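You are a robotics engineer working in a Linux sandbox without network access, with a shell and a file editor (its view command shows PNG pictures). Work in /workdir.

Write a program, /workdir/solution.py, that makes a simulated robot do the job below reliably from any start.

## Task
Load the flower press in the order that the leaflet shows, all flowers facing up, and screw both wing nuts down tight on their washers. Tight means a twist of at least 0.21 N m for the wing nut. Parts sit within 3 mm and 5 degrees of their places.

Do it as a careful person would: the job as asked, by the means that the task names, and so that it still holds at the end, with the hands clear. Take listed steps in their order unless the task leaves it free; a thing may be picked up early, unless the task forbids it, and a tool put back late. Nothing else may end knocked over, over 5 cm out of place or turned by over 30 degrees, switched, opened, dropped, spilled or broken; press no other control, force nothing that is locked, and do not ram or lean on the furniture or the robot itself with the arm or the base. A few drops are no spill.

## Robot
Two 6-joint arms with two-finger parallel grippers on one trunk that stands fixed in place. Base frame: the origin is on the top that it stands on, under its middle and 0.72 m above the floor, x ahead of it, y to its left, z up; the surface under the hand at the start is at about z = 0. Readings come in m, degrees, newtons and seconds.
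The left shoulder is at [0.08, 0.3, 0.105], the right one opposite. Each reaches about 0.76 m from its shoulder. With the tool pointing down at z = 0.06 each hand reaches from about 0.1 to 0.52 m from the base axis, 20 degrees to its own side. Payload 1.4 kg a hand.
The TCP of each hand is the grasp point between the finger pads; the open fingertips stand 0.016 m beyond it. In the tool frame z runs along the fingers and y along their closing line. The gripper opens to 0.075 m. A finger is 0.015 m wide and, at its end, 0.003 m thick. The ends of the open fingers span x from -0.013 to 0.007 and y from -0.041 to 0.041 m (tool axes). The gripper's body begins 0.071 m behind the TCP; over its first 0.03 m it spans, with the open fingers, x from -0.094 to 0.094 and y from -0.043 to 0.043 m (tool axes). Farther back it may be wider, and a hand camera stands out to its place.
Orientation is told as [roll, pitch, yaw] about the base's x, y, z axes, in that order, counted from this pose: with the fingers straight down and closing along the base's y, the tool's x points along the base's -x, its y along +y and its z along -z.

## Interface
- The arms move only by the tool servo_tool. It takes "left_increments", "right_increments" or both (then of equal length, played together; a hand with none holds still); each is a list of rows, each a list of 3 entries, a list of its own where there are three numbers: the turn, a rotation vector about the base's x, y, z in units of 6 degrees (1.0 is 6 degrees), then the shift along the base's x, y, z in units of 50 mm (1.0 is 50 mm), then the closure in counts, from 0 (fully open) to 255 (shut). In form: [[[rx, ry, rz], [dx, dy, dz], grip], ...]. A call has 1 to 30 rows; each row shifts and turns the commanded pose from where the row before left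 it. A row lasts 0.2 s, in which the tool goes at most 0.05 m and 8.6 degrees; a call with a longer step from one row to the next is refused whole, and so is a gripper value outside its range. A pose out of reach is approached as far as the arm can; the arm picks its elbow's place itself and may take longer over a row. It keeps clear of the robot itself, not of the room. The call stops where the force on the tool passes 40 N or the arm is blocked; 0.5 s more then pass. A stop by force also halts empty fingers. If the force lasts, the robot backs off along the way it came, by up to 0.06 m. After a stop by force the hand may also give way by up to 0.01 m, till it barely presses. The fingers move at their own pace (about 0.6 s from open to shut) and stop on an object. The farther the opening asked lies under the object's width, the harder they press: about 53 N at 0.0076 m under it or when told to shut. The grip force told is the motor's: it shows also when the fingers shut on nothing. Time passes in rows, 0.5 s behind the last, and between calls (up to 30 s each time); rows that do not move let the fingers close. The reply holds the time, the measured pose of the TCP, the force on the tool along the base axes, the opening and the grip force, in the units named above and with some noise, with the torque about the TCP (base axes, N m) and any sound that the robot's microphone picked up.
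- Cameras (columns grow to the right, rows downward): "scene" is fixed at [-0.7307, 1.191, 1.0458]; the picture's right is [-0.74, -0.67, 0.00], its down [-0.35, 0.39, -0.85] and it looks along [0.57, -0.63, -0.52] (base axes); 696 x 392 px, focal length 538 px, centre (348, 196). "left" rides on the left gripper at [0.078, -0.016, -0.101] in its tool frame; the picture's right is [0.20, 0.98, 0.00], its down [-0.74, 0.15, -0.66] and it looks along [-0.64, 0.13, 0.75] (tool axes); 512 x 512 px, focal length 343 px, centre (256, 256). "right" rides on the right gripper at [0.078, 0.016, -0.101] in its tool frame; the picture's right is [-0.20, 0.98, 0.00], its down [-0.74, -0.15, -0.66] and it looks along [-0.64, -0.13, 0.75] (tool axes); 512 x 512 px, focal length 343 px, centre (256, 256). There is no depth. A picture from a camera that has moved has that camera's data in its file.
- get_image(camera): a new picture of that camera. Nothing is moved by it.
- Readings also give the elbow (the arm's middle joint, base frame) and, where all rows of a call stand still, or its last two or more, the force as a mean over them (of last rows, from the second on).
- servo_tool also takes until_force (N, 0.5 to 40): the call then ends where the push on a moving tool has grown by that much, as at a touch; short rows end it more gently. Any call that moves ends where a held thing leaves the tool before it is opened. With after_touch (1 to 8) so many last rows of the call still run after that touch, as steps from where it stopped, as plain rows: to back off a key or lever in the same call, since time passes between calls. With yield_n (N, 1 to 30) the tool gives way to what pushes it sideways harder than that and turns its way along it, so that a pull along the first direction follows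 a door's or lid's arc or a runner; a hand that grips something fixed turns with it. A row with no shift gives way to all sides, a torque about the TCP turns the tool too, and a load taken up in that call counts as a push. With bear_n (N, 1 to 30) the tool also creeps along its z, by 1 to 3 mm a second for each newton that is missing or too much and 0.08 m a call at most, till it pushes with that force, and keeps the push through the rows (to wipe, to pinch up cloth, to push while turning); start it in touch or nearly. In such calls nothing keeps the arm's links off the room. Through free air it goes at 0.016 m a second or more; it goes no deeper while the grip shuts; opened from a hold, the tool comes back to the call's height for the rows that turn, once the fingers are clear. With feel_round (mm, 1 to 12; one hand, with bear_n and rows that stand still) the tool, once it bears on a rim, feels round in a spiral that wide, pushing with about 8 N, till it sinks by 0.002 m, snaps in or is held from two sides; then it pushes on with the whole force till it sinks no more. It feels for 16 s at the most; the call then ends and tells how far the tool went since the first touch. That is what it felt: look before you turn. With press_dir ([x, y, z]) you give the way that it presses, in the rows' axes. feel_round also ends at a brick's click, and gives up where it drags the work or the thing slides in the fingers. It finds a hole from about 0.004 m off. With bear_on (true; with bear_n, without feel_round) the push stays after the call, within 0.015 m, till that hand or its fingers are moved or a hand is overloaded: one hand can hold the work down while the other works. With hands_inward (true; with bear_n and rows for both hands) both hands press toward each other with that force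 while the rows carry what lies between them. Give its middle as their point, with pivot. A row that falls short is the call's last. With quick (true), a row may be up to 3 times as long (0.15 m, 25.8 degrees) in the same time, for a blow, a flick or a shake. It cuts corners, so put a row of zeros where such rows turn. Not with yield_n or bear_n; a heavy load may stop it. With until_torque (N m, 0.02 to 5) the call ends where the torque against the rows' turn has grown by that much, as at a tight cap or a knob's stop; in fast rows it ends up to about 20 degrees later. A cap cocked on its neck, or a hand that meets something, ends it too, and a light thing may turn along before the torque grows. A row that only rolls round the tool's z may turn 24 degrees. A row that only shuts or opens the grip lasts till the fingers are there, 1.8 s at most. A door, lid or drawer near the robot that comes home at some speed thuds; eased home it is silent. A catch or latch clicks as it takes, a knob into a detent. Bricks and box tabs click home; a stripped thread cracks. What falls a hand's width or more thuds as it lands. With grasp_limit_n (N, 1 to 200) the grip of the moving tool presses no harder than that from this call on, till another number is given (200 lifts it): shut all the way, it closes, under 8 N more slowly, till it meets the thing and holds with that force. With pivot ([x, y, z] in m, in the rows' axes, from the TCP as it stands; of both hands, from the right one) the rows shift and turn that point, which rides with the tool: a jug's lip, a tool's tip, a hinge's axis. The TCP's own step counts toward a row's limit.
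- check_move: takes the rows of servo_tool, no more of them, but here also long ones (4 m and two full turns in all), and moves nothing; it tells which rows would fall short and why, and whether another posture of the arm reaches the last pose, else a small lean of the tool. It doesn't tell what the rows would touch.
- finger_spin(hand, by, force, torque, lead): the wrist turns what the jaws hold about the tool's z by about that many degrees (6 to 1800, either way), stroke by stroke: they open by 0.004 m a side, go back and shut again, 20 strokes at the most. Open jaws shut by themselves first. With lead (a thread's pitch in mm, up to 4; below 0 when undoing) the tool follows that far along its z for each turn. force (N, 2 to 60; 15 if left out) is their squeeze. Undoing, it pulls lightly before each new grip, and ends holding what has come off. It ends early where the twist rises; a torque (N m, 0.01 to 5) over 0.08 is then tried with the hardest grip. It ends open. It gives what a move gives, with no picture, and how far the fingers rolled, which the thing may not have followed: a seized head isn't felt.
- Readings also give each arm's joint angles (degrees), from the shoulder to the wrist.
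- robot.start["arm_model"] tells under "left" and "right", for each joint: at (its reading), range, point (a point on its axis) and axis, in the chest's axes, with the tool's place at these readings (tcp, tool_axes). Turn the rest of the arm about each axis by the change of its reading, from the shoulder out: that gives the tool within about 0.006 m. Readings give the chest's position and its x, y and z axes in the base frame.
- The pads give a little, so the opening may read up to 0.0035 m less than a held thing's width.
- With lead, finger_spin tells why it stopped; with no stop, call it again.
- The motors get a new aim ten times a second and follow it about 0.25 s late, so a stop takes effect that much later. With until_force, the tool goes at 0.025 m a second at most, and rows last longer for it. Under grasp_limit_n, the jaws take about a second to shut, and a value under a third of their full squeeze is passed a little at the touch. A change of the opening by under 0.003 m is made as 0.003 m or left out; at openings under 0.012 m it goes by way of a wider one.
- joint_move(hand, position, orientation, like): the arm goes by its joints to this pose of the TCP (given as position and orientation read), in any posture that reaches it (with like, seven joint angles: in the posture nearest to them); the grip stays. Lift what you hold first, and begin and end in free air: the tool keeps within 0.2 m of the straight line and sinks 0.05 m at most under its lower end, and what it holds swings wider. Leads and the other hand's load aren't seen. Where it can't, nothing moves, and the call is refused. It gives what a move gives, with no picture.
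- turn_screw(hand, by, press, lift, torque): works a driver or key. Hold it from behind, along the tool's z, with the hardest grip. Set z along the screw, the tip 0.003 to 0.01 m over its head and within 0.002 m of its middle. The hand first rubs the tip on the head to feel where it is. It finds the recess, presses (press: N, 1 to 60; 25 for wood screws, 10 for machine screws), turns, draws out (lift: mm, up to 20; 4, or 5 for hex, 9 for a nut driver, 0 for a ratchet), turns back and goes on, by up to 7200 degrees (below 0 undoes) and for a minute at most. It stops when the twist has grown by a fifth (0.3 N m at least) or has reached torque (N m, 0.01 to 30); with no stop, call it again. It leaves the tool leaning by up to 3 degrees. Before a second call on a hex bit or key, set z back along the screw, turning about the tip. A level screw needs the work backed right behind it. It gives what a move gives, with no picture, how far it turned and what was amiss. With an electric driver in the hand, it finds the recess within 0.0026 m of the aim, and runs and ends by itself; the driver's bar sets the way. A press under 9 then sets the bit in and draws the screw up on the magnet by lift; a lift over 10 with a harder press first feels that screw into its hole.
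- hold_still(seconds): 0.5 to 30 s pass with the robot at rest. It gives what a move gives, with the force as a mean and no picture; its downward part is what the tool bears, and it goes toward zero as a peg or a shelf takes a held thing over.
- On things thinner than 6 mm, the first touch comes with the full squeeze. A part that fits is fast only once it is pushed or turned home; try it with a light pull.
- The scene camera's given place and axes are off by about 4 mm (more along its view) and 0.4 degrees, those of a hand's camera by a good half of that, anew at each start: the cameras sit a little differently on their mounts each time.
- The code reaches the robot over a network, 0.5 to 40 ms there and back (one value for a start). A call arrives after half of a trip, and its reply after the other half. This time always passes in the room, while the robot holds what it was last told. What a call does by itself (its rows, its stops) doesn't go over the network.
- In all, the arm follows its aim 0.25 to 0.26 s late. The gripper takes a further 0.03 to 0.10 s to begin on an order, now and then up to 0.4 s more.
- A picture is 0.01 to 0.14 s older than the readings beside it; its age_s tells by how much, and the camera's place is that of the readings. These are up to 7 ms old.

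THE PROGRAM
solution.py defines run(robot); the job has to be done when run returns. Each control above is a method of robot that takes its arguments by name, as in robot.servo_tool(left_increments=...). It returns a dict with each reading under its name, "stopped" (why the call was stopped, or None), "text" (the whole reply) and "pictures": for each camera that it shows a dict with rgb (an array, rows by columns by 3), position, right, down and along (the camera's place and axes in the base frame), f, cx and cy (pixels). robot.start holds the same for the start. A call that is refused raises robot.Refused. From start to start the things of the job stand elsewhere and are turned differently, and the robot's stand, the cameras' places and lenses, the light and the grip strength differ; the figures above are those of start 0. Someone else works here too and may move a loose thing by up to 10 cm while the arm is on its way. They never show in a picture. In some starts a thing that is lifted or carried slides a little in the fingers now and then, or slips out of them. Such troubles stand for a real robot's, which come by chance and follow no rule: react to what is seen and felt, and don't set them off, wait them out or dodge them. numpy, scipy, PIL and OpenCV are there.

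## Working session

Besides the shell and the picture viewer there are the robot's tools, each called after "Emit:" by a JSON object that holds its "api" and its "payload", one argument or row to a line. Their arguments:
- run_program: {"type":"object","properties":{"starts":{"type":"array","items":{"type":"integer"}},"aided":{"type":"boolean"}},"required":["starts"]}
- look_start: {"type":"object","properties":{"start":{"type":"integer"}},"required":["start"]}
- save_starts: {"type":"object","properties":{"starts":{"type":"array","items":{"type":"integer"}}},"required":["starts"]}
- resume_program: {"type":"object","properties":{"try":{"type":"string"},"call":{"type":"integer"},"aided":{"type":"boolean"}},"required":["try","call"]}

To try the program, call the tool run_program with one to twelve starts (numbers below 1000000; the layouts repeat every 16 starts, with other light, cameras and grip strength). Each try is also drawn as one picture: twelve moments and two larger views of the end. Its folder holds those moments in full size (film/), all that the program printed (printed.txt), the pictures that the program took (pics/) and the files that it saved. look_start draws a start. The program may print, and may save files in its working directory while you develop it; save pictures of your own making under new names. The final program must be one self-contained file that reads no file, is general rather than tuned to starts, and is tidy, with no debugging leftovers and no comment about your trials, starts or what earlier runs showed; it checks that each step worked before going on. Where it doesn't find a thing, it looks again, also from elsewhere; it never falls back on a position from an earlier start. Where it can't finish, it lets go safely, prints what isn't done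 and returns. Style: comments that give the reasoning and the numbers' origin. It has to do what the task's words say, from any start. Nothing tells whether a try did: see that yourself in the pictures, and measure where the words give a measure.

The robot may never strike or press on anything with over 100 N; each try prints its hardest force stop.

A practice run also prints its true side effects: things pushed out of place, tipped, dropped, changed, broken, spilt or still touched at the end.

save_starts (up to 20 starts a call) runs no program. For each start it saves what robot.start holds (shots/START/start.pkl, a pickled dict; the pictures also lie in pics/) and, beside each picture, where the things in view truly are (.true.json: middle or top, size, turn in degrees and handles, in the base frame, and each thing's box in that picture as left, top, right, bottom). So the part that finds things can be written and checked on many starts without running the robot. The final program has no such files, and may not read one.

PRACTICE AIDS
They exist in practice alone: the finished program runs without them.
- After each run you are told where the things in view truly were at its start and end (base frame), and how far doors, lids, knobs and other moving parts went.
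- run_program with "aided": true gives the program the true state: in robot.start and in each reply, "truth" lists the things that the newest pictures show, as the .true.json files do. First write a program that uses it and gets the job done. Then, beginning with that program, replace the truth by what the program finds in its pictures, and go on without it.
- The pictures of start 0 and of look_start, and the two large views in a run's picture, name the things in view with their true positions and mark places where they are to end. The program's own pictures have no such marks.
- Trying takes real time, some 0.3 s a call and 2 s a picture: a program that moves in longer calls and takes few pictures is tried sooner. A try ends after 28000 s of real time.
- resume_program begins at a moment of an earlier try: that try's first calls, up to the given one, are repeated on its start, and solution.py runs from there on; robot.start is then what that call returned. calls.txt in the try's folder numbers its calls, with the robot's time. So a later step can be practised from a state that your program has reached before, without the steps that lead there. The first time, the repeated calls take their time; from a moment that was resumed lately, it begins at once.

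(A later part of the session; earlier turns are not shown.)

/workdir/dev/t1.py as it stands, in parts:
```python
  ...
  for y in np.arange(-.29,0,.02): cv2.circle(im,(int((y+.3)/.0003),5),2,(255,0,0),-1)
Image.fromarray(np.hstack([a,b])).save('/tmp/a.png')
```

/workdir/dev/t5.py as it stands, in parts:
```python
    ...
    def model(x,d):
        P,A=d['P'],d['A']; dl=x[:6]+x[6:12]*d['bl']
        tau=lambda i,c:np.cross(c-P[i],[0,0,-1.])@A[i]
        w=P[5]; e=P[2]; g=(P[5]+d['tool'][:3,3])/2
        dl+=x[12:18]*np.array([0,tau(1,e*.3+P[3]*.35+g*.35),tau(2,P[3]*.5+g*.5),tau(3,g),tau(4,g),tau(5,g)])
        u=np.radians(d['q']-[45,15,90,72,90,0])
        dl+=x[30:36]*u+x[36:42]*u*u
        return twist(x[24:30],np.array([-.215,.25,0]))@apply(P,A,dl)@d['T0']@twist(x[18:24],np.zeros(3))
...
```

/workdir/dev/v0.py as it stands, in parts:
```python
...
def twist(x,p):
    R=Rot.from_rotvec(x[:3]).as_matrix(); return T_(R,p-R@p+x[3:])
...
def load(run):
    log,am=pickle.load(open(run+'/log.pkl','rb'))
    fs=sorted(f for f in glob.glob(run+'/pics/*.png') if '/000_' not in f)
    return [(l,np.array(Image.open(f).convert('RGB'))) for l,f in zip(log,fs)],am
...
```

```bash
cd /workdir/dev; cat > p1_geom.py <<'EOF'
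import cv2
import numpy as np
from scipy.spatial.transform import Rotation

# ---------------------------------------------------------------------------
# Rigid motions, as 4 x 4 matrices. Lengths are in metres, angles in degrees
# unless they are part of a twist (rotation vector in radians, then a shift).
# ---------------------------------------------------------------------------

MM = 1e-3
EX, EY, EZ = np.eye(3)
FINGERS_DOWN = np.diag([-1.0, 1.0, -1.0])   # the tool's axes at orientation [0, 0, 0]


def frame(rot=np.eye(3), pos=(0, 0, 0)):
    out = np.eye(4)
    out[:3, :3], out[:3, 3] = rot, pos
    return out


def shift(*vec):
    return frame(pos=np.hstack(vec))


def inverse(pose):
    return frame(pose[:3, :3].T, -pose[:3, :3].T @ pose[:3, 3])


def carry(pose, points):
    return np.asarray(points, float) @ pose[:3, :3].T + pose[:3, 3]


def unit(vec):
    vec = np.asarray(vec, float)
    return vec / np.maximum(np.linalg.norm(vec, axis=-1, keepdims=True), 1e-12)


def rotation(vec):
    return cv2.Rodrigues(np.asarray(vec, float))[0]


def rotation_vector(rot):
    return Rotation.from_matrix(rot).as_rotvec()


def twisted(twist, pivot=(0, 0, 0)):
    """The motion that turns by twist[:3] about pivot and shifts by twist[3:]."""
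    rot = rotation(twist[:3])
    return frame(rot, pivot - rot @ pivot + twist[3:])


def turn(axis, degrees, pivot=(0, 0, 0)):
    return twisted(np.r_[unit(axis) * np.radians(degrees), 0, 0, 0], np.asarray(pivot, float))


def twist_between(start, goal):
    """The twist about the origin of start that takes it to goal."""
    return np.r_[rotation_vector(goal[:3, :3] @ start[:3, :3].T), goal[:3, 3] - start[:3, 3]]


def angle_between(a, b):
    return np.degrees(np.arccos(np.clip(unit(a) @ unit(b), -1, 1)))


def heading(vec):
    return np.degrees(np.arctan2(vec[1], vec[0]))


def wrap(angle, period=360.0):
    return (angle + period / 2) % period - period / 2


def tool_pose(pos, yaw, pitch=0.0):
    """Fingers down at pos. A positive pitch swings the wrist over to the camera's side."""
    rot = turn(EZ, yaw)[:3, :3] @ turn(EY, -pitch)[:3, :3] @ FINGERS_DOWN
    return frame(rot, pos)


def tool_yaw(pose):
    return heading(pose[:3, 1]) - 90.0


def cross_matrix(vec):
    return np.array([[0, -vec[2], vec[1]], [vec[2], 0, -vec[0]], [-vec[1], vec[0], 0]])


def twist_moved(arm):
    """Re-expresses a twist about a point for a point that lies by arm from it."""
    out = np.eye(6)
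    out[3:, :3] = -cross_matrix(arm)
    return out
EOF
cat > p2_view.py <<'EOF'


# ---------------------------------------------------------------------------
# The kit. Everything is worked out in the mat's frame: origin on the table under
# the middle of the mat, x across it (away from the robot), y along it, z up.
# The sizes are those of the parts, measured against the mat's printed grid.
# ---------------------------------------------------------------------------

MAT_HALF = np.array([0.120, 0.420])
MAT_TOP = 0.006
GRID = 0.020
RAIL_TOP = 0.015                 # the flat parts wait on low rails, clear of the mat
RAIL_ROWS = (0.145, 0.227, 0.309, 0.391, -0.145, -0.227, -0.309, -0.390)
HALF_LENGTH = 0.100              # of the base, the lid, the pads and the blotters
HOLE_SPAN = 0.083                # their holes and the bolts lie this far from the middle


# ---------------------------------------------------------------------------
# Pictures
# ---------------------------------------------------------------------------

def sample(image, pixels):
    """Bilinear values at any array of pixel places; NaN outside the picture."""
    flat = np.clip(pixels.reshape(-1, 2), -1e4, 1e4).astype(np.float32)
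    count = len(flat)
    flat = np.vstack([flat, np.zeros((1024 - count % 1024, 2), np.float32)]).reshape(-1, 1024, 2)
    out = cv2.remap(image, flat[..., 0], flat[..., 1], cv2.INTER_LINEAR,
                    borderMode=cv2.BORDER_CONSTANT, borderValue=(np.nan,) * 4)
    return out.reshape(-1, *image.shape[2:])[:count].reshape(*pixels.shape[:-1], *image.shape[2:])


def grown(mask, size):
    """A mask grown by size pixels, or shrunk if size is negative."""
    kernel = cv2.getStructuringElement(cv2.MORPH_ELLIPSE, (2 * abs(size) + 1,) * 2)
    return (cv2.dilate if size > 0 else cv2.erode)(mask.astype(np.uint8), kernel) > 0


def tukey(residual, scale):
    return np.clip(1 - (residual / scale) ** 2, 0, 1) ** 2


class View:
    """A picture and the pose of its camera (axes: right, down, along)."""

    def __init__(self, picture):
        self.rgb = np.asarray(picture["rgb"], np.float32)
        self.f = picture["f"]
        self.centre = np.array([picture["cx"], picture["cy"]]) - 0.5   # pixel middles are whole numbers
        u, _, vt = np.linalg.svd(np.array([picture["right"], picture["down"], picture["along"]]).T)
        self.told = frame(u @ vt, picture["position"])
        self.pose = self.told
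        self.fixed = False           # whether the pose was measured on the grid
        self.smooth = cv2.GaussianBlur(self.rgb, (0, 0), 0.8)
        red, green, blue = np.moveaxis(self.smooth + 8, 2, 0)
        # Ratios of the colour channels don't depend on how bright the light is. The mat
        # has 0.25 (in glare) to 0.8 of this one; white, purple and wood have under 0.1.
        self.blueness = np.log((green + blue) / 2 / red)
        self.on_mat = (self.blueness > 0.17) & (blue > 1.05 * green) & (blue > 45)

    @property
    def eye(self):
        return self.pose[:3, 3]

    def project(self, points, pose=None):
        pose = self.pose if pose is None else pose
        local = (np.asarray(points, float) - pose[:3, 3]) @ pose[:3, :3]
        return local[..., :2] / np.maximum(local[..., 2:], 1e-3) * self.f + self.centre

    def rays(self, pixels, pose=None):
        pose = self.pose if pose is None else pose
        flat = (np.asarray(pixels, float) - self.centre) / self.f
        return np.concatenate([flat, np.ones(flat.shape[:-1] + (1,))], -1) @ pose[:3, :3].T

    def on_plane(self, pixels, height, pose=None):
        pose = self.pose if pose is None else pose
        rays = self.rays(pixels, pose)
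        return pose[:3, 3] + rays * ((height - pose[2, 3]) / np.minimum(rays[..., 2:], -1e-3))

    def pixel_jacobian(self, points, normals, pivot, pose=None):
        """How far the points' images go along normals for a twist of the points about pivot."""
        pose = self.pose if pose is None else pose
        local = (points - pose[:3, 3]) @ pose[:3, :3]
        slope = np.c_[normals, -(normals * local[:, :2]).sum(1) / local[:, 2]] * (self.f / local[:, 2:])
        slope = slope @ pose[:3, :3].T
        return np.c_[np.cross(points - pivot, slope), slope]

    def line_normals(self, points, tangents, pose=None):
        pixels = self.project(points, pose)
        along = unit(self.project(points + tangents * MM, pose) - pixels)
        return pixels, np.c_[along[:, 1], -along[:, 0]]


class GridLines:
    """The thin light lines of the mat's grid in one picture. They give the camera's true pose
    to about 0.1 mm, where the motors' readings are off by up to 20 mm and 6 degrees."""

    def __init__(self, view):
        self.view = view
        level = cv2.GaussianBlur(np.log(view.rgb @ np.float32([0.6, 0.4, 0]) + 15), (0, 0), 1.3)
        gx, gy = cv2.Sobel(level, -1, 1, 0) / 8, cv2.Sobel(level, -1, 0, 1) / 8
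        xx, yy, xy = (cv2.Sobel(level, -1, *order) / 4 for order in ((2, 0), (0, 2), (1, 1)))
        spread = np.hypot((xx - yy) / 2, xy)
        across, along = (xx + yy) / 2 - spread, (xx + yy) / 2 + spread   # principal curvatures
        angle = 0.5 * np.arctan2(2 * xy, xx - yy) + np.pi / 2
        nx, ny = np.cos(angle), np.sin(angle)
        step = -(gx * nx + gy * ny) / np.minimum(across, -1e-9)          # to the line's crest
        # Sharpened edges have bright fringes that would pass for lines: stay 5 px inside the blue.
        inside = grown(grown(view.on_mat, 1), -6)
        inside[:4] = inside[-4:] = inside[:, :4] = inside[:, -4:] = False
        grain = np.median(np.abs(along[inside])) + 1e-6 if inside.any() else 1.0
        crest = (inside & (np.abs(step * nx) < 0.55) & (np.abs(step * ny) < 0.55)
                 & (-across > 3 * grain) & (np.abs(along) < -0.5 * across))
        rows, cols = np.nonzero(crest)
        self.pixels = np.c_[cols + (step * nx)[crest], rows + (step * ny)[crest]]
        self.tangents = np.c_[-ny[crest], nx[crest]]
        self.weights = np.minimum(-across[crest] / grain / 8, 1)

    def sorted_by_axis(self, pose):
        """The crest pixels that run along the grid, and which coordinate is constant on each."""
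        spots = self.view.on_plane(self.pixels, MAT_TOP, pose)
        runs = np.abs(unit(self.view.on_plane(self.pixels + self.tangents, MAT_TOP, pose) - spots))
        axis = (runs[:, 0] > runs[:, 1]).astype(int)
        keep = (runs[:, :2].min(1) < 0.33) & (np.linalg.norm(spots - pose[:3, 3], axis=1) < 0.55)
        return self.pixels[keep], axis[keep], self.weights[keep]

    def search(self, pose):
        """From a rough pose: the tilt, turn and height at which the lines repeat every 20 mm."""
        pixels, axis, weights = self.sorted_by_axis(pose)
        if len(pixels) < 200:
            return None
        some = np.linspace(0, len(pixels) - 1, 700).astype(int)
        rays, axis, weights = self.view.rays(pixels[some], pose), axis[some], weights[some]
        weights = np.stack([weights * (axis == 0), weights * (axis == 1)], 1).astype(np.complex64)
        # Steps of 1.75 degrees and 2 % keep the lines within a third of a square over the picture.
        heights = (pose[2, 3] - MAT_TOP) * np.exp(np.arange(-0.14, 0.141, 0.02))
        steps = np.radians(np.arange(-8.75, 8.8, 1.75))
        best = (0.0,)
        for vec in np.stack(np.meshgrid(steps, steps, steps), -1).reshape(-1, 3):
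            turned = rays @ rotation(vec).T
            slope = np.where(axis, turned[:, 1], turned[:, 0]) / -turned[:, 2]
            phase = (2 * np.pi / GRID * np.outer(heights, slope)).astype(np.float32)
            sums = (np.cos(phase) + 1j * np.sin(phase)) @ weights
            k = np.abs(sums).sum(1).argmax()
            if np.abs(sums[k]).sum() > best[0]:
                best = (np.abs(sums[k]).sum(), vec, heights[k], -np.angle(sums[k]) / (2 * np.pi) * GRID)
        _, vec, height, place = best
        place = place + np.round((pose[:2, 3] - place) / GRID) * GRID
        return frame(rotation(vec) @ pose[:3, :3], [*place, height + MAT_TOP])

    def fit(self, pose):
        """Refines a pose that is good to a third of a square. Returns it with its information
        matrix (for a twist about the camera), or None if the lines don't bear it out."""
        pixels, axis, weights = self.sorted_by_axis(pose)
        if len(pixels) < 150:
            return None
        index, tangents = np.arange(len(axis)), np.eye(3)[1 - axis]
        damping = np.diag([np.radians(2) ** -2] * 3 + [0.01 ** -2] * 3)
        for scale in (8, 6, 4, 2.5, 1.5, 1.2, 1.0, 1.0):
            spots = self.view.on_plane(pixels, MAT_TOP, pose)
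            spots[index, axis] = np.round(spots[index, axis] / GRID) * GRID
            expected, normals = self.view.line_normals(spots, tangents, pose)
            miss = ((pixels - expected) * normals).sum(1)
            trust = weights * tukey(miss, scale) * (np.abs(spots[:, :2]) < MAT_HALF - 0.005).all(1)
            jac = -self.view.pixel_jacobian(spots, normals, pose[:3, 3], pose)
            normal = jac.T @ (jac * trust[:, None])
            pose = twisted(np.linalg.solve(normal + damping, jac.T @ (trust * miss)), pose[:3, 3]) @ pose
        # Chance alone puts about a sixth of the weight within a pixel of a line; a true fit 0.7.
        if trust.sum() < 0.45 * weights.sum() or min(trust[axis == 0].sum(), trust[axis == 1].sum()) < 25:
            return None
        return pose, normal   # as if each pixel were good to 1 px: neighbours' errors go together


def right_square(view, pose, reach=3):
    """The grid repeats, so it leaves whole squares open. The mat's outline, the press and the
    rows of parts settle that. Returns the pose and the lead of the best choice, in samples."""
    pixels = np.stack(np.meshgrid(np.arange(2, 512, 4), np.arange(2, 380, 4)), -1).reshape(-1, 2)
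    lit = view.smooth[pixels[:, 1], pixels[:, 0]].max(1) > 25
    votes = np.where(view.blueness[pixels[:, 1], pixels[:, 0]] > 0.17, 1.0, -1.0) * lit
    spots = view.on_plane(pixels, 0.012, pose)[:, :2]
    scores = []
    for dx in np.arange(-reach, reach + 1) * GRID:
        for dy in np.arange(-reach, reach + 1) * GRID:
            x, y = np.abs(spots[:, 0] + dx), spots[:, 1] + dy
            blue = (x < MAT_HALF[0]) & (np.abs(y) < MAT_HALF[1]) & ~((x < 0.033) & (np.abs(y) < 0.104))
            blue &= (x > HALF_LENGTH) | (np.abs(y[:, None] - RAIL_ROWS).min(1) > 0.027)
            scores.append((votes[blue].sum(), dx, dy))
    scores.sort(reverse=True)
    return shift(*scores[0][1:], 0) @ pose, scores[0][0] - scores[1][0]


def find_mat(scene):
    """The mat's pose in the base frame, to a centimetre or two, from the fixed camera."""
    cell = 0.004
    xs, ys = np.arange(-0.25, 0.85, cell), np.arange(-1.0, 1.0, cell)
    ground = np.stack(np.broadcast_arrays(xs[:, None], ys[None, :], MAT_TOP), -1)
    rgb = np.nan_to_num(sample(scene.smooth, scene.project(ground))) + 8
    red, green, blue = np.moveaxis(rgb, 2, 0)
    is_blue = (green > 1.2 * red) & (blue > 1.15 * green) & (blue > 50)
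    is_wood = (red > 1.08 * green) & (green > 1.08 * blue) & (green > 0.72 * red) & (red > 90)
    # Blue speaks for the mat. Bare table speaks against it, though the pads look much the same.
    votes = is_blue.astype(np.float32) - 0.15 * is_wood.astype(np.float32)
    reach = int(np.hypot(*MAT_HALF) / cell) + 1
    grid = np.stack(np.meshgrid(*[np.arange(-reach, reach + 1) * cell] * 2, indexing="ij"), -1)
    best = (-np.inf,)
    for yaw in np.arange(-30, 30.1, 1.0):
        outline = (np.abs(grid @ turn(EZ, yaw)[:2, :2]) < MAT_HALF).all(-1).astype(np.float32)
        score = cv2.filter2D(votes, -1, outline, borderType=cv2.BORDER_CONSTANT)
        i, j = np.unravel_index(score.argmax(), score.shape)
        best = max(best, (score[i, j], yaw, xs[i], ys[j]))
    return shift(best[2], best[3], 0) @ turn(EZ, best[1]) if best[0] > 300 else None
EOF
cat > t8.py <<'EOF'
exec(open('p1_geom.py').read()+open('p2_view.py').read())
import pickle,time
for s in range(16):
    d=pickle.load(open(f'../shots/{s}/start.pkl','rb'))
    t=time.time(); M=find_mat(View(d['pictures']['scene']))
    print(s,M[:2,3].round(3),round(heading(M[:3,0]),1),round(time.time()-t,1),end=' | ')
    for h in('left','right'):
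        v=View(d['pictures'][h]); g=GridLines(v); T0=inverse(M)@v.told
        T=g.search(T0)
        if T is None: print('none',end=' '); continue
        T,lead=right_square(v,T); r=g.fit(T)
        e=twist_between(shift(-.275,-.05-.2*(s==12),0)@v.told,r[0]) if r else None
        print(h,lead,None if r is None else (np.degrees(e[:3]).round(1),(e[3:]*1e3).round(0)),end=' ')
    print()
EOF
time python3 t8.py
```

```text
0 [0.266 0.084] 0.0 0.5 | left 200.0 (array([-0.2, -0.3, -3.3]), array([-0.,  5., -4.])) right 153.0 (array([ 0.2, -0.4, -0.2]), array([-4.,  1.,  3.])) 
1 [0.29  0.088] 0.0 0.5 | left 449.0 (array([-1.4, -3.8,  1.1]), array([-8., -5., -4.])) right 133.0 (array([-4.8, -2.7, -3.2]), array([-15.,  21.,  -3.])) 
2 [0.274 0.04 ] 0.0 0.5 | left 260.0 (array([0.8, 2.9, 4.4]), array([  8., -10.,   2.])) right 245.0 (array([0.9, 1. , 0.5]), array([-0., -1.,  2.])) 
3 [ 0.27  -0.256] -5.0 0.4 | left 36.0 None right 3.0 None 
4 [ 0.266 -0.164] -3.0 0.4 | left 106.0 None right 161.0 (array([ 0.8, -2.2,  1.2]), array([ -9., 160.,  -2.])) 
5 [0.266 0.048] 0.0 0.4 | left 252.0 (array([-0. ,  1.4,  1.1]), array([ 3., -5.,  5.])) right 233.0 (array([-0.3, -0.5, -1.8]), array([-3.,  5., -2.])) 
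6 [0.266 0.052] 0.0 0.4 | left 225.0 (array([ 1.3, -0.4, -1.2]), array([-4., -1., -1.])) right 254.0 (array([-0.2, -0.4, -1.2]), array([-2.,  2., -4.])) 
7 [0.274 0.056] 0.0 0.4 | left 375.0 (array([-1. , -5.2,  2.1]), array([-8., -7., -9.])) right 289.0 (array([-1. , -0.9,  2.1]), array([ 2., -1., -0.])) 
8 [ 0.274 -0.276] 1.0 0.5 | left 74.0 None right 55.0 (array([-2. , -2.8, -1.6]), array([ -4., 387.,  -5.])) 
9 [0.278 0.056] 0.0 0.5 | left 348.0 (array([-2. , -3.6,  2.2]), array([-5., -4., -6.])) right 216.0 (array([-3.5,  2.1, -1.2]), array([-0., 11.,  5.])) 
10 [0.282 0.312] -6.0 0.5 | left 80.0 (array([-1.2,  1.8, -1.4]), array([  20., -278.,    5.])) right 3.0 None 
11 [0.278 0.052] 0.0 0.5 | left 270.0 (array([ 1.7, -1.7, -0.8]), array([-4., -3., -1.])) right 120.0 (array([ 0.6, -2.1,  1.4]), array([-7., -1.,  0.])) 
12 [0.27  0.188] 0.0 0.5 | left 571.0 (array([-1.2, -2.8,  0.9]), array([-5.,  1., -2.])) none 
13 [0.282 0.036] 0.0 0.5 | left 318.0 (array([-0.5, -5.6, -2. ]), array([-11.,   2.,  -6.])) right 260.0 (array([-4.9,  0.7, -1.2]), array([-5., 20., -3.])) 
14 [0.27  0.044] 0.0 0.5 | left 299.0 (array([-0.1, -2.7, -1.8]), array([-6.,  2., -7.])) right 163.0 (array([-0.9, -2.5,  0.4]), array([-7.,  2., -6.])) 
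15 [0.278 0.032] 0.0 0.5 | left 217.0 (array([2.9, 1.9, 1.2]), array([ 4., -9.,  3.])) right 177.0 (array([-1.1, -4.9,  0. ]), array([-12.,   2.,  -9.])) 
real	0m12.824s
user	0m12.470s
sys	0m0.298s
```

```bash
cd /workdir/dev; cat > t9.py <<'EOF'
exec(open('p1_geom.py').read()+open('p2_view.py').read())
import pickle
from PIL import Image
rows=[]
for s in (3,4,8,10,12,0):
    d=pickle.load(open(f'../shots/{s}/start.pkl','rb')); scene=View(d['pictures']['scene'])
    cell=.003; xs, ys = np.arange(-0.05, 0.55, cell), np.arange(-.8, .9, cell)
    ground = np.stack(np.broadcast_arrays(xs[:, None], ys[None, :], MAT_TOP), -1)
    rgb = np.nan_to_num(sample(scene.smooth, scene.project(ground)))
    red, green, blue = np.moveaxis(rgb+8, 2, 0)
    is_blue = (green > 1.2 * red) & (blue > 1.15 * green) & (blue > 50)
    rows.append(np.hstack([rgb,np.repeat(is_blue[...,None],3,2)*255]))
Image.fromarray(np.vstack(rows).astype(np.uint8)).save('/tmp/a.png')
EOF
python3 t9.py
```

```text
(no output)
```

View /tmp/a.png

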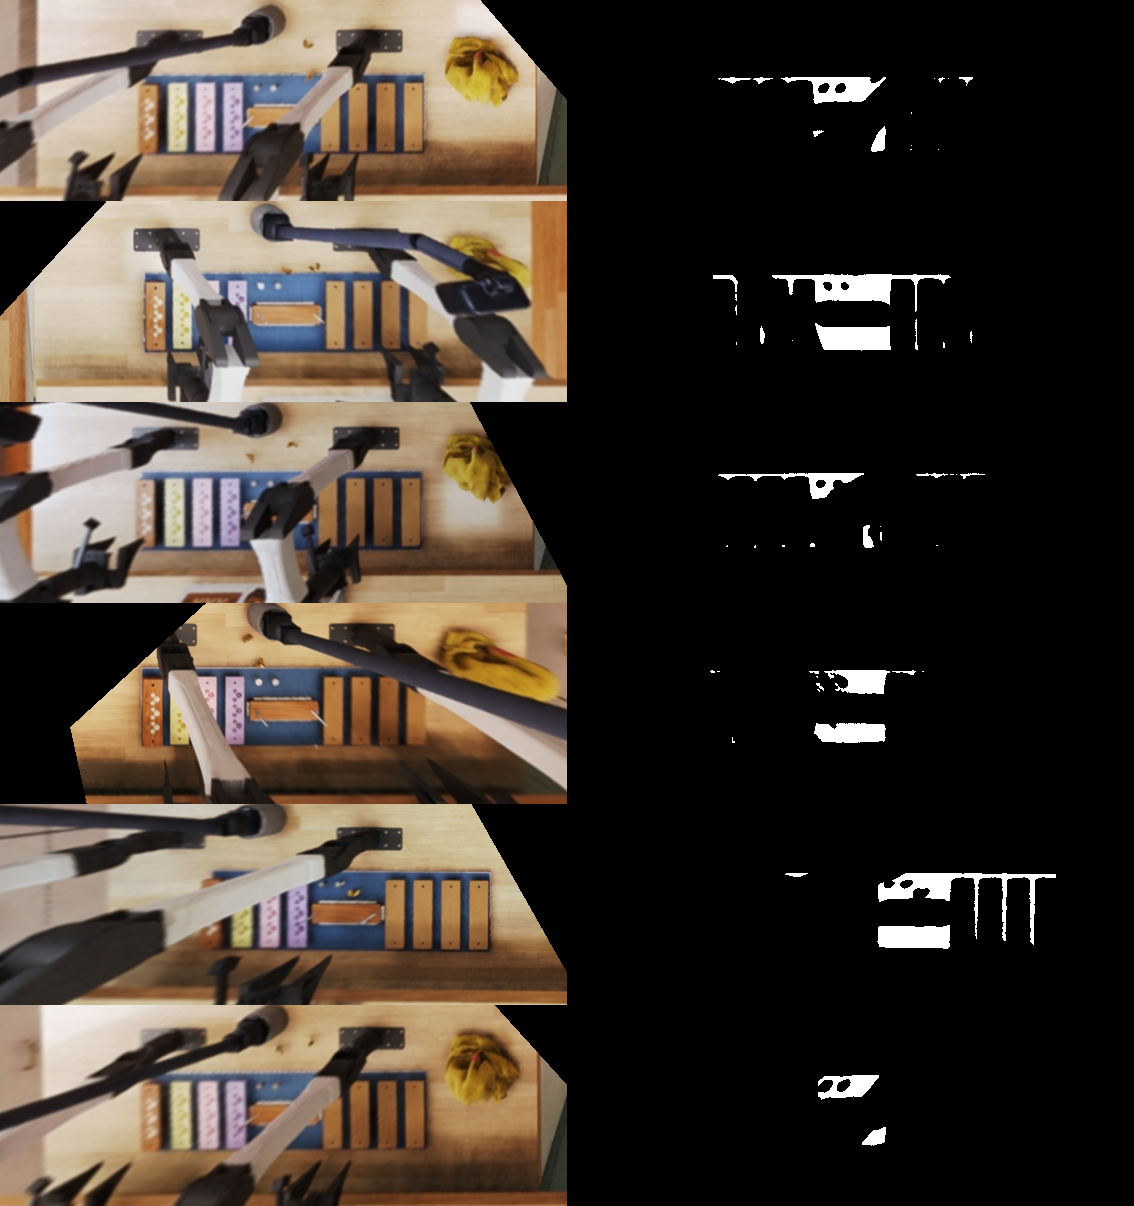

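```bash
cd /workdir/dev; python3 - <<'EOF'
s=open('p2_view.py').read()
i=s.index('def right_square')
s=s[:i]+'''def bare_mat(spots):
    """Whether the blue of the mat shows at these places while the kit is laid out."""
    x, y = np.abs(spots[..., 0]), spots[..., 1]
    press = (x < 0.033) & (np.abs(y) < 0.104)   # with its cradle
    parts = (x < HALF_LENGTH) & (np.abs(y[..., None] - RAIL_ROWS).min(-1) < 0.027)
    return (x < MAT_HALF[0]) & (np.abs(y) < MAT_HALF[1]) & ~press & ~parts


def right_square(view, pose, reach=3):
    """The grid repeats, so it leaves whole squares open. The mat's outline, the press and the
    rows of parts settle that. Returns the pose and the lead of the best choice, in samples."""
    pixels = np.stack(np.meshgrid(np.arange(2, 512, 4), np.arange(2, 380, 4)), -1).reshape(-1, 2)
    lit = view.smooth[pixels[:, 1], pixels[:, 0]].max(1) > 25
    votes = np.where(view.blueness[pixels[:, 1], pixels[:, 0]] > 0.17, 1.0, -1.0) * lit
    spots = view.on_plane(pixels, 0.012, pose)[:, :2]   # between the mat's height and the parts'
    steps = np.arange(-reach, reach + 1) * GRID
    scores = sorted((votes[bare_mat(spots + [dx, dy])].sum(), dx, dy) for dx in steps for dy in steps)
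    return shift(*scores[-1][1:], 0) @ pose, scores[-1][0] - scores[-2][0]


def find_mat(scene):
    """The mat's pose in the base frame, to a centimetre or two, from the fixed camera: where the
    pattern of dark blue between light parts fits best, seen from above. None if it fits nowhere."""
    cell = 0.004
    xs, ys = np.arange(-0.15, 0.75, cell), np.arange(-1.0, 1.0, cell)
    ground = np.stack(np.broadcast_arrays(xs[:, None], ys[None, :], 0.012), -1)
    rgb = np.log(np.nan_to_num(sample(scene.smooth, scene.project(ground)), nan=100) + 15)
    darkness = cv2.GaussianBlur(rgb[..., 0], (0, 0), 0.05 / cell) - rgb[..., 0]
    votes = np.clip(darkness, -0.4, 0.4) + np.clip(rgb[..., 2] - rgb[..., 0], -0.1, 0.4)
    reach = int(np.hypot(*MAT_HALF) / cell) + 8
    grid = np.stack(np.meshgrid(*[np.arange(-reach, reach + 1) * cell] * 2, indexing="ij"), -1)
    best = (-np.inf,)
    for yaw in np.arange(-30, 30.1, 1.0):
        spots = grid @ turn(EZ, yaw)[:2, :2]
        blue, near = bare_mat(spots), (np.abs(spots) < MAT_HALF + 0.025).all(-1)
        pattern = blue / blue.sum() - (near & ~blue) / (near & ~blue).sum()
        score = cv2.filter2D(votes, -1, pattern.astype(np.float32), borderType=cv2.BORDER_CONSTANT)
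        i, j = np.unravel_index(score.argmax(), score.shape)
        best = max(best, (score[i, j], yaw, xs[i], ys[j]))
    print("score", best[0])
    return shift(best[2], best[3], 0) @ turn(EZ, best[1]) if best[0] > 0.15 else None
'''
open('p2_view.py','w').write(s)
EOF
python3 t8.py | cut -c1-200 | paste - - ; sed -i '/print("score"/d' p2_view.py
cat > t10.py <<'EOF'
exec(open('p1_geom.py').read()+open('p2_view.py').read())
import pickle
from PIL import Image
np.set_printoptions(linewidth=200,suppress=True,precision=5)
for h in('left','right'):
    Cs=[]
    for s in range(16):
        d=pickle.load(open(f'../shots/{s}/start.pkl','rb')); v=View(d['pictures'][h])
        T=frame(Rotation.from_euler('xyz',d[h+'_orientation'],degrees=True).as_matrix()@FINGERS_DOWN,d[h+'_position'])
        Cs.append(inverse(T)@v.told)
    print(np.mean(Cs,0)[:3],np.std(Cs,0)[:3].max(0))
im=np.vstack([np.hstack([np.array(Image.open(f'../shots/{s}/pics/000_{h}.png'))[150:270,x:x+120] for s in range(6)]) for h,x in(('left',100),('left',300),('right',100),('right',300))])
Image.fromarray(im).resize((1440,960),Image.BICUBIC).save('/tmp/a.png')
EOF
python3 t10.py
```

```text
score 0.525136	0 [0.266 0.056] 0.0 0.8 | left 200.0 (array([-0.2, -0.3, -3.3]), array([-0.,  5., -4.])) right 199.0 (array([ 0.2, -0.4, -0.2]), array([-4.,  1.,  3.])) 
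score 0.47792488	1 [0.286 0.068] 0.0 0.8 | left 449.0 (array([-1.4, -3.8,  1.1]), array([-8., -5., -4.])) right 133.0 (array([-4.8, -2.7, -3.2]), array([-15.,  21.,  -3.])) 
score 0.7229684	2 [0.274 0.036] 0.0 0.8 | left 260.0 (array([0.8, 2.9, 4.4]), array([  8., -10.,   2.])) right 245.0 (array([0.9, 1. , 0.5]), array([-0., -1.,  2.])) 
score 0.6515188	3 [0.29  0.048] 0.0 0.9 | left 290.0 (array([-1.6,  0.8,  0.5]), array([-0., -2.,  1.])) right 235.0 (array([ 0.8, -0.9, -0.1]), array([-1., -0., -3.])) 
score 0.7055306	4 [0.282 0.056] 0.0 1.0 | left 317.0 (array([-1.1,  3.9, -0.7]), array([ 3., -3.,  7.])) right 164.0 (array([ 0.8, -2.2,  1.2]), array([-9.,  0., -2.])) 
score 0.6413018	5 [0.266 0.044] 0.0 1.0 | left 252.0 (array([-0. ,  1.4,  1.1]), array([ 3., -5.,  5.])) right 233.0 (array([-0.3, -0.5, -1.8]), array([-3.,  5., -2.])) 
score 0.58640945	6 [0.266 0.044] 0.0 0.9 | left 225.0 (array([ 1.3, -0.4, -1.2]), array([-4., -1., -1.])) right 254.0 (array([-0.2, -0.4, -1.2]), array([-2.,  2., -4.])) 
score 0.700826	7 [0.274 0.056] 0.0 0.9 | left 375.0 (array([-1. , -5.2,  2.1]), array([-8., -7., -9.])) right 289.0 (array([-1. , -0.9,  2.1]), array([ 2., -1., -0.])) 
score 0.5746746	8 [0.274 0.04 ] 0.0 0.8 | left 307.0 (array([-1.8,  3.6,  6.8]), array([ 8., -7.,  9.])) right 260.0 (array([-2. , -2.7, -1.6]), array([-4.,  7., -5.])) 
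score 0.60435987	9 [0.278 0.064] 0.0 0.9 | left 348.0 (array([-2. , -3.6,  2.2]), array([-5., -4., -6.])) right 216.0 (array([-3.5,  2.1, -1.2]), array([-0., 11.,  5.])) 
score 0.62759775	10 [0.258 0.044] 0.0 1.0 | left 215.0 (array([-1.3,  1.8, -1.4]), array([0., 2., 5.])) right 140.0 (array([ 0.6, -0.5,  0.5]), array([-3.,  2.,  2.])) 
score 0.66005945	11 [0.278 0.06 ] 0.0 1.0 | left 270.0 (array([ 1.7, -1.7, -0.8]), array([-4., -3., -1.])) right 120.0 (array([ 0.6, -2.1,  1.4]), array([-7., -1.,  0.])) 
score 0.7027456	12 [0.27  0.244] 0.0 0.8 | left 571.0 (array([-1.2, -2.8,  0.9]), array([-5.,  1., -2.])) none 
score 0.63601863	13 [0.282 0.032] 0.0 0.8 | left 318.0 (array([-0.5, -5.6, -2. ]), array([-11.,   2.,  -6.])) right 260.0 (array([-4.9,  0.7, -1.2]), array([-5., 20., -3.])) 
score 0.5590024	14 [0.27  0.056] 1.0 0.9 | left 326.0 (array([-0.1, -2.7, -1.8]), array([-6.,  2., -7.])) right 151.0 (array([-0.9, -2.4,  0.4]), array([-7.,  2., -6.])) 
score 0.5566434	15 [0.282 0.056] 0.0 0.9 | left 217.0 (array([2.9, 1.9, 1.2]), array([ 4., -9.,  3.])) right 177.0 (array([-1.1, -4.9,  0. ]), array([-12.,   2.,  -9.])) 
[[ 0.20268 -0.73858 -0.64297  0.07817]
 [ 0.97924  0.15273  0.13324 -0.01633]
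 [-0.00021 -0.65664  0.75421 -0.10132]] [0.0009  0.00075 0.00087 0.00032]
[[-0.20303 -0.73851 -0.64295  0.07817]
 [ 0.97917 -0.15333 -0.13308  0.01617]
 [-0.0003  -0.65658  0.75426 -0.10077]] [0.00112 0.00102 0.00102 0.00032]
```

View /tmp/a.png

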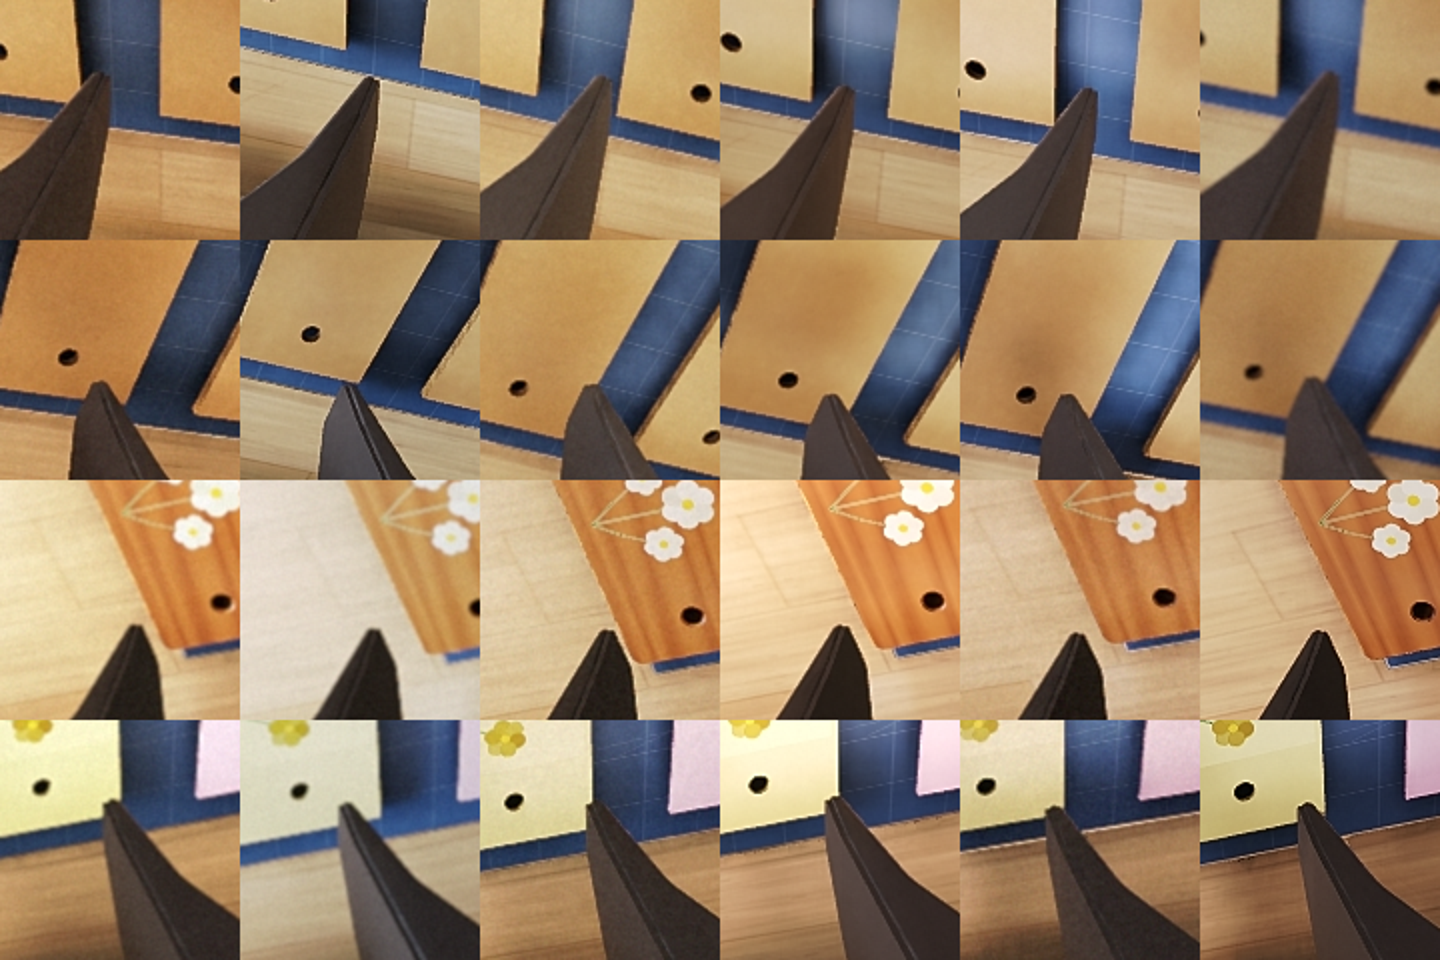

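```bash
cd /workdir/dev; cat > p3_arm.py <<'EOF'


# ---------------------------------------------------------------------------
# The arms
# ---------------------------------------------------------------------------

class Trouble(Exception):
    """A step has failed in a way that its own retries could not put right."""


MAX_OPENING = 0.075
TURNING = [0, 1, 3, 4, 5, 6]     # the third of the seven listed joints is a dummy
# How far each joint stays behind its aim through friction, in degrees (the least that was measured).
STICTION = np.radians([0.08, 0.15, 0.15, 0.25, 0.2, 0.45])
# The left hand camera in its tool's frame, as the pictures tell it; the right one is its mirror image.
LEFT_CAMERA = frame(np.array([[0.2028, -0.7385, -0.6430], [0.9792, 0.1530, 0.1332], [0.0, -0.6566, 0.7542]]),
                    [0.0782, -0.0162, -0.1010])

# What stands between the motors' readings and the true pose: usual value and spread of each figure.
OFFSET, PLAY, SAG, MOUNT, FOOT = (slice(6 * k, 6 * k + 6) for k in range(5))
FAULT_MEAN = np.r_[np.zeros(6),                                        # the joints' zeros
                   np.radians([-0.12, -0.04, 0, -0.04, -0.05, -0.08]),  # slack in the gears
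                   np.radians([0, 1.6, 0, 5.5, 6.5, 0]),                # sag, per metre of lever
                   np.zeros(6),                                        # the camera on its mount
                   np.radians([0, -0.9, 0]), 0, 0, 0]                  # the arm's foot against the mat
FAULT_SPREAD = np.r_[np.radians([2.0, 2.0, 2.5, 3.0, 3.0, 4.0]), np.radians([0.04] * 6),
                     np.radians([0.01, 1.5, 2.0, 2.0, 2.0, 2.0]), np.radians([0.25] * 3), [2.5 * MM] * 3,
                     np.radians([0.5, 0.5, 2.0]), 0.025, 0.025, 0.006]
UNEXPLAINED = np.r_[np.radians([0.12] * 3), [0.4 * MM] * 3]   # what these figures leave over


class Kinematics:
    """One arm's joints as the robot describes them, in the base frame."""

    def __init__(self, model, chest):
        self.rest = np.radians(np.array(model["at"])[TURNING])
        self.limits = np.radians(np.array(model["range"])[TURNING])
        self.points = carry(chest, np.array(model["point"])[TURNING])
        self.axes = unit(np.array(model["axis"])[TURNING] @ chest[:3, :3].T)
        self.tool = chest @ frame(Rotation.from_matrix(np.array(model["tool_axes"]).T).as_matrix(), model["tcp"])

    @staticmethod
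    def chain(points, axes, angles):
        """Turns each joint by its angle. Returns the last link's motion and the moved joints."""
        motion, new_points, new_axes = np.eye(4), [], []
        for point, axis, angle in zip(points, axes, angles):
            new_points.append(motion[:3, :3] @ point + motion[:3, 3])
            new_axes.append(motion[:3, :3] @ axis)
            rot = rotation(axis * angle)
            motion = motion @ frame(rot, point - rot @ point)
        return motion, np.array(new_points), np.array(new_axes)

    def forward(self, joints):
        motion, points, axes = self.chain(self.points, self.axes, joints - self.rest)
        return motion @ self.tool, points, axes

    @staticmethod
    def jacobian(points, axes, pivot):
        return np.c_[axes, np.cross(axes, pivot - points)].T

    def solve(self, goal, seed):
        """The joint angles for a pose, in the posture of seed, and whether they reach it."""
        joints = seed.copy()
        scale = np.r_[[0.2] * 3, 1, 1, 1]
        for _ in range(60):
            tool, points, axes = self.forward(joints)
            miss = twist_between(tool, goal) * scale
            if np.linalg.norm(miss) < 0.05 * MM:
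                break
            jac = self.jacobian(points, axes, tool[:3, 3]) * scale[:, None]
            step = np.linalg.solve(jac.T @ jac + 1e-5 * np.eye(6), jac.T @ miss)
            joints += step / max(1.0, np.abs(step).max() / 0.35)
        joints[5] = wrap(joints[5], 2 * np.pi)
        return joints, np.linalg.norm(miss) < MM

    def slack(self, joints):
        """Degrees to the nearest joint limit."""
        return np.degrees(np.minimum(joints - self.limits[:, 0], self.limits[:, 1] - joints).min())


class Arm:
    """One arm, driven in true poses in the mat's frame. Every picture of the grid is a measurement
    of where the hand really is; from these it keeps learning how the readings err."""

    def __init__(self, robot, hand, mat):
        self.robot, self.hand = robot, hand
        self.side = 1 if hand == "left" else -1
        self.to_mat = inverse(mat)
        start = robot.start
        self.kin = Kinematics(start["arm_model"][hand],
                              frame(np.array(start["chest axes"]).T, start["chest position"]))
        mirror = np.diag([1.0, self.side, 1.0, 1.0])
        self.mount = mirror @ LEFT_CAMERA @ np.diag([self.side, 1.0, 1.0, 1.0])
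        self.faults = FAULT_MEAN.copy()
        self.fixes = []              # the measurements so far
        self.last_fix = None         # (told pose, what the model left unexplained there)
        self.tips = None             # the open fingertips' places in the picture
        self.grip = 0
        self.play = np.zeros(6)      # on which side of its slack each joint lies, -1 to 1
        self.told = None
        self.take(start)
        self.aim = self.told         # the commanded pose

    # -- readings ------------------------------------------------------------

    def take(self, reply):
        self.reply = reply
        told = frame(Rotation.from_euler("xyz", reply[self.hand + "_orientation"], degrees=True).as_matrix()
                     @ FINGERS_DOWN, reply[self.hand + "_position"])
        joints = np.radians(np.array(reply[self.hand + "_joint angles"])[TURNING])
        if self.told is not None:
            moved = joints - self.joints
            if np.abs(moved).max() < np.radians(3):   # the pose is told more finely than the angles
                moved = np.linalg.solve(self.jacobian(), twist_between(self.told, told))
            self.play = np.clip(self.play + moved / np.radians(0.15), -1, 1)
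        self.told, self.joints = told, joints
        self.opening = reply[self.hand + "_gripper_width"]
        self.squeeze = reply[self.hand + "_finger_force"]
        self.force = self.to_mat[:3, :3] @ reply[self.hand + "_force"]
        self.torque = self.to_mat[:3, :3] @ reply[self.hand + "_wrist_torque"]
        return reply

    def jacobian(self):
        return self.kin.jacobian(*self.kin.forward(self.joints)[1:], self.told[:3, 3])

    # -- from readings to true poses -----------------------------------------

    def posture(self, joints, play):
        """The joints' places and axes, and the levers on which the arm's weight acts at them."""
        tool, points, axes = self.kin.forward(joints)
        hand = (points[5] + tool[:3, 3]) / 2
        weights_at = np.array([hand, 0.3 * points[2] + 0.35 * (points[3] + hand), (points[3] + hand) / 2,
                               hand, hand, hand])
        return points, axes, (np.cross(weights_at - points, -EZ) * axes).sum(1), play

    def distortion(self, posture):
        """The motion that takes a told pose to the true one, and the true joints."""
        points, axes, levers, play = posture
        errors = self.faults[OFFSET] + self.faults[PLAY] * play + self.faults[SAG] * levers
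        motion, points, axes = self.kin.chain(points, axes, errors)
        foot = self.to_mat @ twisted(self.faults[FOOT], self.kin.points[0])
        return foot @ motion, carry(foot, points), axes @ foot[:3, :3].T

    @property
    def camera(self):
        """The camera's true pose in the tool's frame."""
        return self.mount @ twisted(self.faults[MOUNT])

    def refit(self):
        """Gauss-Newton on all measurements, the newer ones counting more."""
        for _ in range(4 if len(self.fixes) < 4 else 1):
            normal = np.diag(FAULT_SPREAD ** -2.0)
            slope = normal @ (FAULT_MEAN - self.faults)
            for age, (told, posture, seen, information) in enumerate(reversed(self.fixes[-60:])):
                motion, points, axes = self.distortion(posture)
                camera = motion @ told @ self.camera
                joints = self.kin.jacobian(points, axes, camera[:3, 3])
                foot = twist_moved(camera[:3, 3] - points[0]) @ np.kron(np.eye(2), self.to_mat[:3, :3])
                jac = np.hstack([joints, joints * posture[3], joints * posture[2],
                                 np.kron(np.eye(2), camera[:3, :3]), foot])
                miss = twist_between(camera, seen)
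                weight = information / (1 + age / 15)
                if len(self.fixes) > 4:
                    weight = weight / (1 + miss @ information @ miss / 40)
                normal += jac.T @ weight @ jac
                slope += jac.T @ weight @ miss
            if self.tips is not None:
                self.add_fingertips(normal, slope)
            self.faults = self.faults + np.linalg.solve(normal, slope)

    def add_fingertips(self, normal, slope):
        pass

    def correction(self, told):
        """Close to where the last picture was taken, what the model left over there still applies."""
        if self.last_fix is None:
            return np.eye(4)
        there, leftover, pivot = self.last_fix
        away = twist_between(there, told)
        share = np.exp(-np.sum(away[3:] ** 2) / 0.08 ** 2 - np.sum(away[:3] ** 2) / np.radians(50) ** 2)
        return twisted(leftover * share, pivot)

    @property
    def pose(self):
        """The tool's true pose now."""
        return self.correction(self.told) @ self.distortion(self.posture(self.joints, self.play))[0] @ self.told

    def told_for(self, goal):
        """The reading at which the tool truly is at goal, its joint angles, and if it is in reach."""
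        told = self.told @ inverse(self.pose) @ goal
        joints = self.joints
        for _ in range(3):
            joints, reached = self.kin.solve(told, joints)
            play = np.clip(self.play + (joints - self.joints) / np.radians(0.15), -1, 1)
            told = inverse(self.correction(told) @ self.distortion(self.posture(joints, play))[0]) @ goal
        return told, joints, reached

    def room(self, goal):
        """Degrees to the nearest joint limit at goal; negative if it is out of reach."""
        _, joints, reached = self.told_for(goal)
        return self.kin.slack(joints) if reached else -90.0

    def look(self):
        """A new picture, with its true pose if enough of the grid shows in it."""
        view = View(self.robot.get_image(camera=self.hand)["pictures"][self.hand])
        told = view.told @ inverse(self.mount)
        posture = self.posture(self.joints, self.play)
        view.pose = self.correction(told) @ self.distortion(posture)[0] @ told @ self.camera
        grid = GridLines(view)
        found = grid.fit(view.pose) if len(self.fixes) > 2 else None
        if found is None and len(self.fixes) < 8:
            rough = grid.search(view.pose)
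            if rough is not None:
                rough, lead = right_square(view, rough)
                found = grid.fit(rough) if lead > 100 else None
        if found is not None:
            seen, information = found
            self.surprise = twist_between(view.pose, seen)
            self.fixes.append((told, posture, seen,
                               np.linalg.inv(np.linalg.inv(information) + np.diag(UNEXPLAINED ** 2))))
            self.refit()
            expected = self.distortion(posture)[0] @ told @ self.camera
            # Where little of the grid shows, the model has its say in the directions that it leaves open.
            prior = np.diag((2 * UNEXPLAINED) ** -2.0)
            leftover = np.linalg.solve(information + prior, information @ twist_between(expected, seen))
            self.last_fix = (told, leftover, expected[:3, 3])
            view.pose, view.fixed = twisted(leftover, expected[:3, 3]) @ expected, True
        view.tool = view.pose @ inverse(self.camera)
        return view

    # -- motion --------------------------------------------------------------

    def send(self, aims, **options):
        """Plays a list of aims (told poses) as rows. Returns why it stopped early, or None."""
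        for first in range(0, len(aims), 30):
            rows, before = [], self.aim
            for aim in aims[first:first + 30]:
                step = twist_between(before, aim)
                rows.append([(np.degrees(step[:3]) / 6).tolist(), (step[3:] / 0.05).tolist(), self.grip])
                before = aim
            reply = self.take(self.robot.servo_tool(**{self.hand + "_increments": rows}, **options))
            self.aim = self.told if reply["stopped"] else before
            if reply["stopped"]:
                return reply["stopped"]
        return None

    def line_to(self, aim, joints, pace):
        """Aims along a straight line, easing in and out, with the wrist turning the way its range allows."""
        step = twist_between(self.aim, aim)
        angle = np.linalg.norm(step[:3])
        if angle > np.radians(60):
            roll_axis = self.kin.forward(self.joints)[2][5]
            base_turn = (joints[0] - self.joints[0]) * self.kin.axes[0]
            if step[:3] @ (roll_axis * (joints[5] - self.joints[5]) + base_turn) < 0:
                step[:3] *= (angle - 2 * np.pi) / angle
        span = max(np.linalg.norm(step[3:]) / min(pace * 0.2, 0.045), np.linalg.norm(step[:3]) / np.radians(8))
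        count = int(np.ceil(span - 1e-6))
        shares = np.r_[0.5, np.ones(count - 1), 0.5] if count > 1 else np.ones(1)
        return [twisted(step * share, self.aim[:3, 3]) @ self.aim for share in np.cumsum(shares) / shares.sum()]

    def move(self, goal, pace=0.2, rest=0, **options):
        """Straight to a true pose at pace m/s. It arrives within two or three millimetres."""
        told, joints, reached = self.told_for(goal)
        if not reached or self.kin.slack(joints) < 0:
            raise Trouble(f"the {self.hand} hand does not reach {np.round(goal[:3, 3], 3)}")
        return self.send(self.line_to(told, joints, pace) + [told] * rest, **options)

    def settle(self, goal, within=0.3 * MM, lever=0.08, tries=8):
        """Closes what friction leaves open. Angles count as the shift they make at lever."""
        for attempt in range(tries + 1):
            error = twist_between(self.pose, goal)
            miss = np.hypot(np.linalg.norm(error[3:]), lever * np.linalg.norm(error[:3]))
            if miss < within or attempt == tries:
                break
            jac = self.jacobian()
            wanted = np.linalg.solve(jac, twist_between(self.told, self.told_for(goal)[0]))
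            lead = np.linalg.solve(jac, twist_between(self.told, self.aim))
            # A joint only moves once its aim leads it by its stiction: jump that gap at once.
            way = np.sign(wanted) * (np.abs(wanted) > np.radians(0.04))
            lead = np.where(way != 0, way * np.maximum(way * lead, STICTION), lead * 0.7)
            aim = twisted(jac @ (wanted + lead), self.told[:3, 3]) @ self.told
            self.send(self.line_to(aim, self.joints, 0.1) + [aim])
        return miss

    def go(self, goal, within=0.5 * MM, pace=0.2):
        return self.move(goal, pace) or (self.settle(goal, within) and None)

    def set_opening(self, opening, rows=1, **options):
        self.grip = int(round(np.clip(255 * (1 - opening / MAX_OPENING), 0, 255)))
        return self.send([self.aim] * rows, **options)
EOF
cat > build.py <<'EOF'
import sys,glob
parts=sorted(glob.glob('/workdir/dev/p[0-9]*_*.py'))
src=''.join(open(p).read() for p in parts)
for e in sys.argv[1:]: src+='\n\n'+open('/workdir/dev/'+e).read()
open('/workdir/solution.py','w').write(src)
compile(src,'solution.py','exec')
EOF
cat > e1.py <<'EOF'
import pickle
np.set_printoptions(linewidth=200,suppress=True,precision=2)
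def show(t): return np.r_[np.degrees(t[:3]),t[3:]*1e3]
def run(robot):
    mat=find_mat(View(robot.start['pictures']['scene']))
    L,R=Arm(robot,'left',mat),Arm(robot,'right',mat)
    log=[]
    def look(a,tag=''):
        v=a.look(); print(a.hand,tag,v.fixed,show(getattr(a,'surprise',np.zeros(6)))); log.append((tag,a.hand,v.pose,v.tool,L.pose,R.pose,L.opening)); return v
    for p,y,pi in [((-.05,.2,.13),0,0),((-.04,.1,.12),-45,0),((0,.03,.12),-90,0),((-.04,.03,.10),-130,0),((-.06,0,.11),-30,15),((0,.0,.10),-90,-15)]:
        L.move(tool_pose(p,y,pi),rest=1); look(L)
    rng=np.random.default_rng(0)
    for k in range(8):
        g=tool_pose(np.array([0,.02,.1])+rng.normal(size=3)*(.02 if k%2==0 else .001)*[1,1,.3],-90+rng.normal()*(5 if k%2==0 else .3)) if k%2==0 else twisted(np.r_[rng.normal(size=3)*.003,rng.normal(size=3)*.001],g[:3,3])@g
        if k%2==0: L.move(g)
        ms=[L.settle(g,tries=0)]+[L.settle(g,0,tries=1) for i in range(6)]
        print(np.array(ms)*1e3,show(twist_between(L.pose,g)))
        v=look(L); print('   true',show(twist_between(v.tool,g)))
    for p,y,pi in [((-.05,-.3,.13),0,0),((-.04,-.2,.12),45,0),((0,-.15,.12),90,0),((-.04,-.15,.10),130,0),((-.06,-.15,.11),30,15),((0,-.2,.10),90,-15)]:
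        R.move(tool_pose(p,y,pi),rest=1); look(R)
    # the right camera watches the left fingers
    R.go(tool_pose((-.04,-.19,.13),90,25))
    for y in (-90,-45,0,30):
        L.go(tool_pose((-.05,-.03,.09),y)); look(L); look(R,'fingers')
    L.set_opening(0); look(R,'fingers'); look(L,'shut')
    pickle.dump(log,open('log.pkl','wb'))
EOF
python3 build.py e1.py
```

```text
(no output)
```

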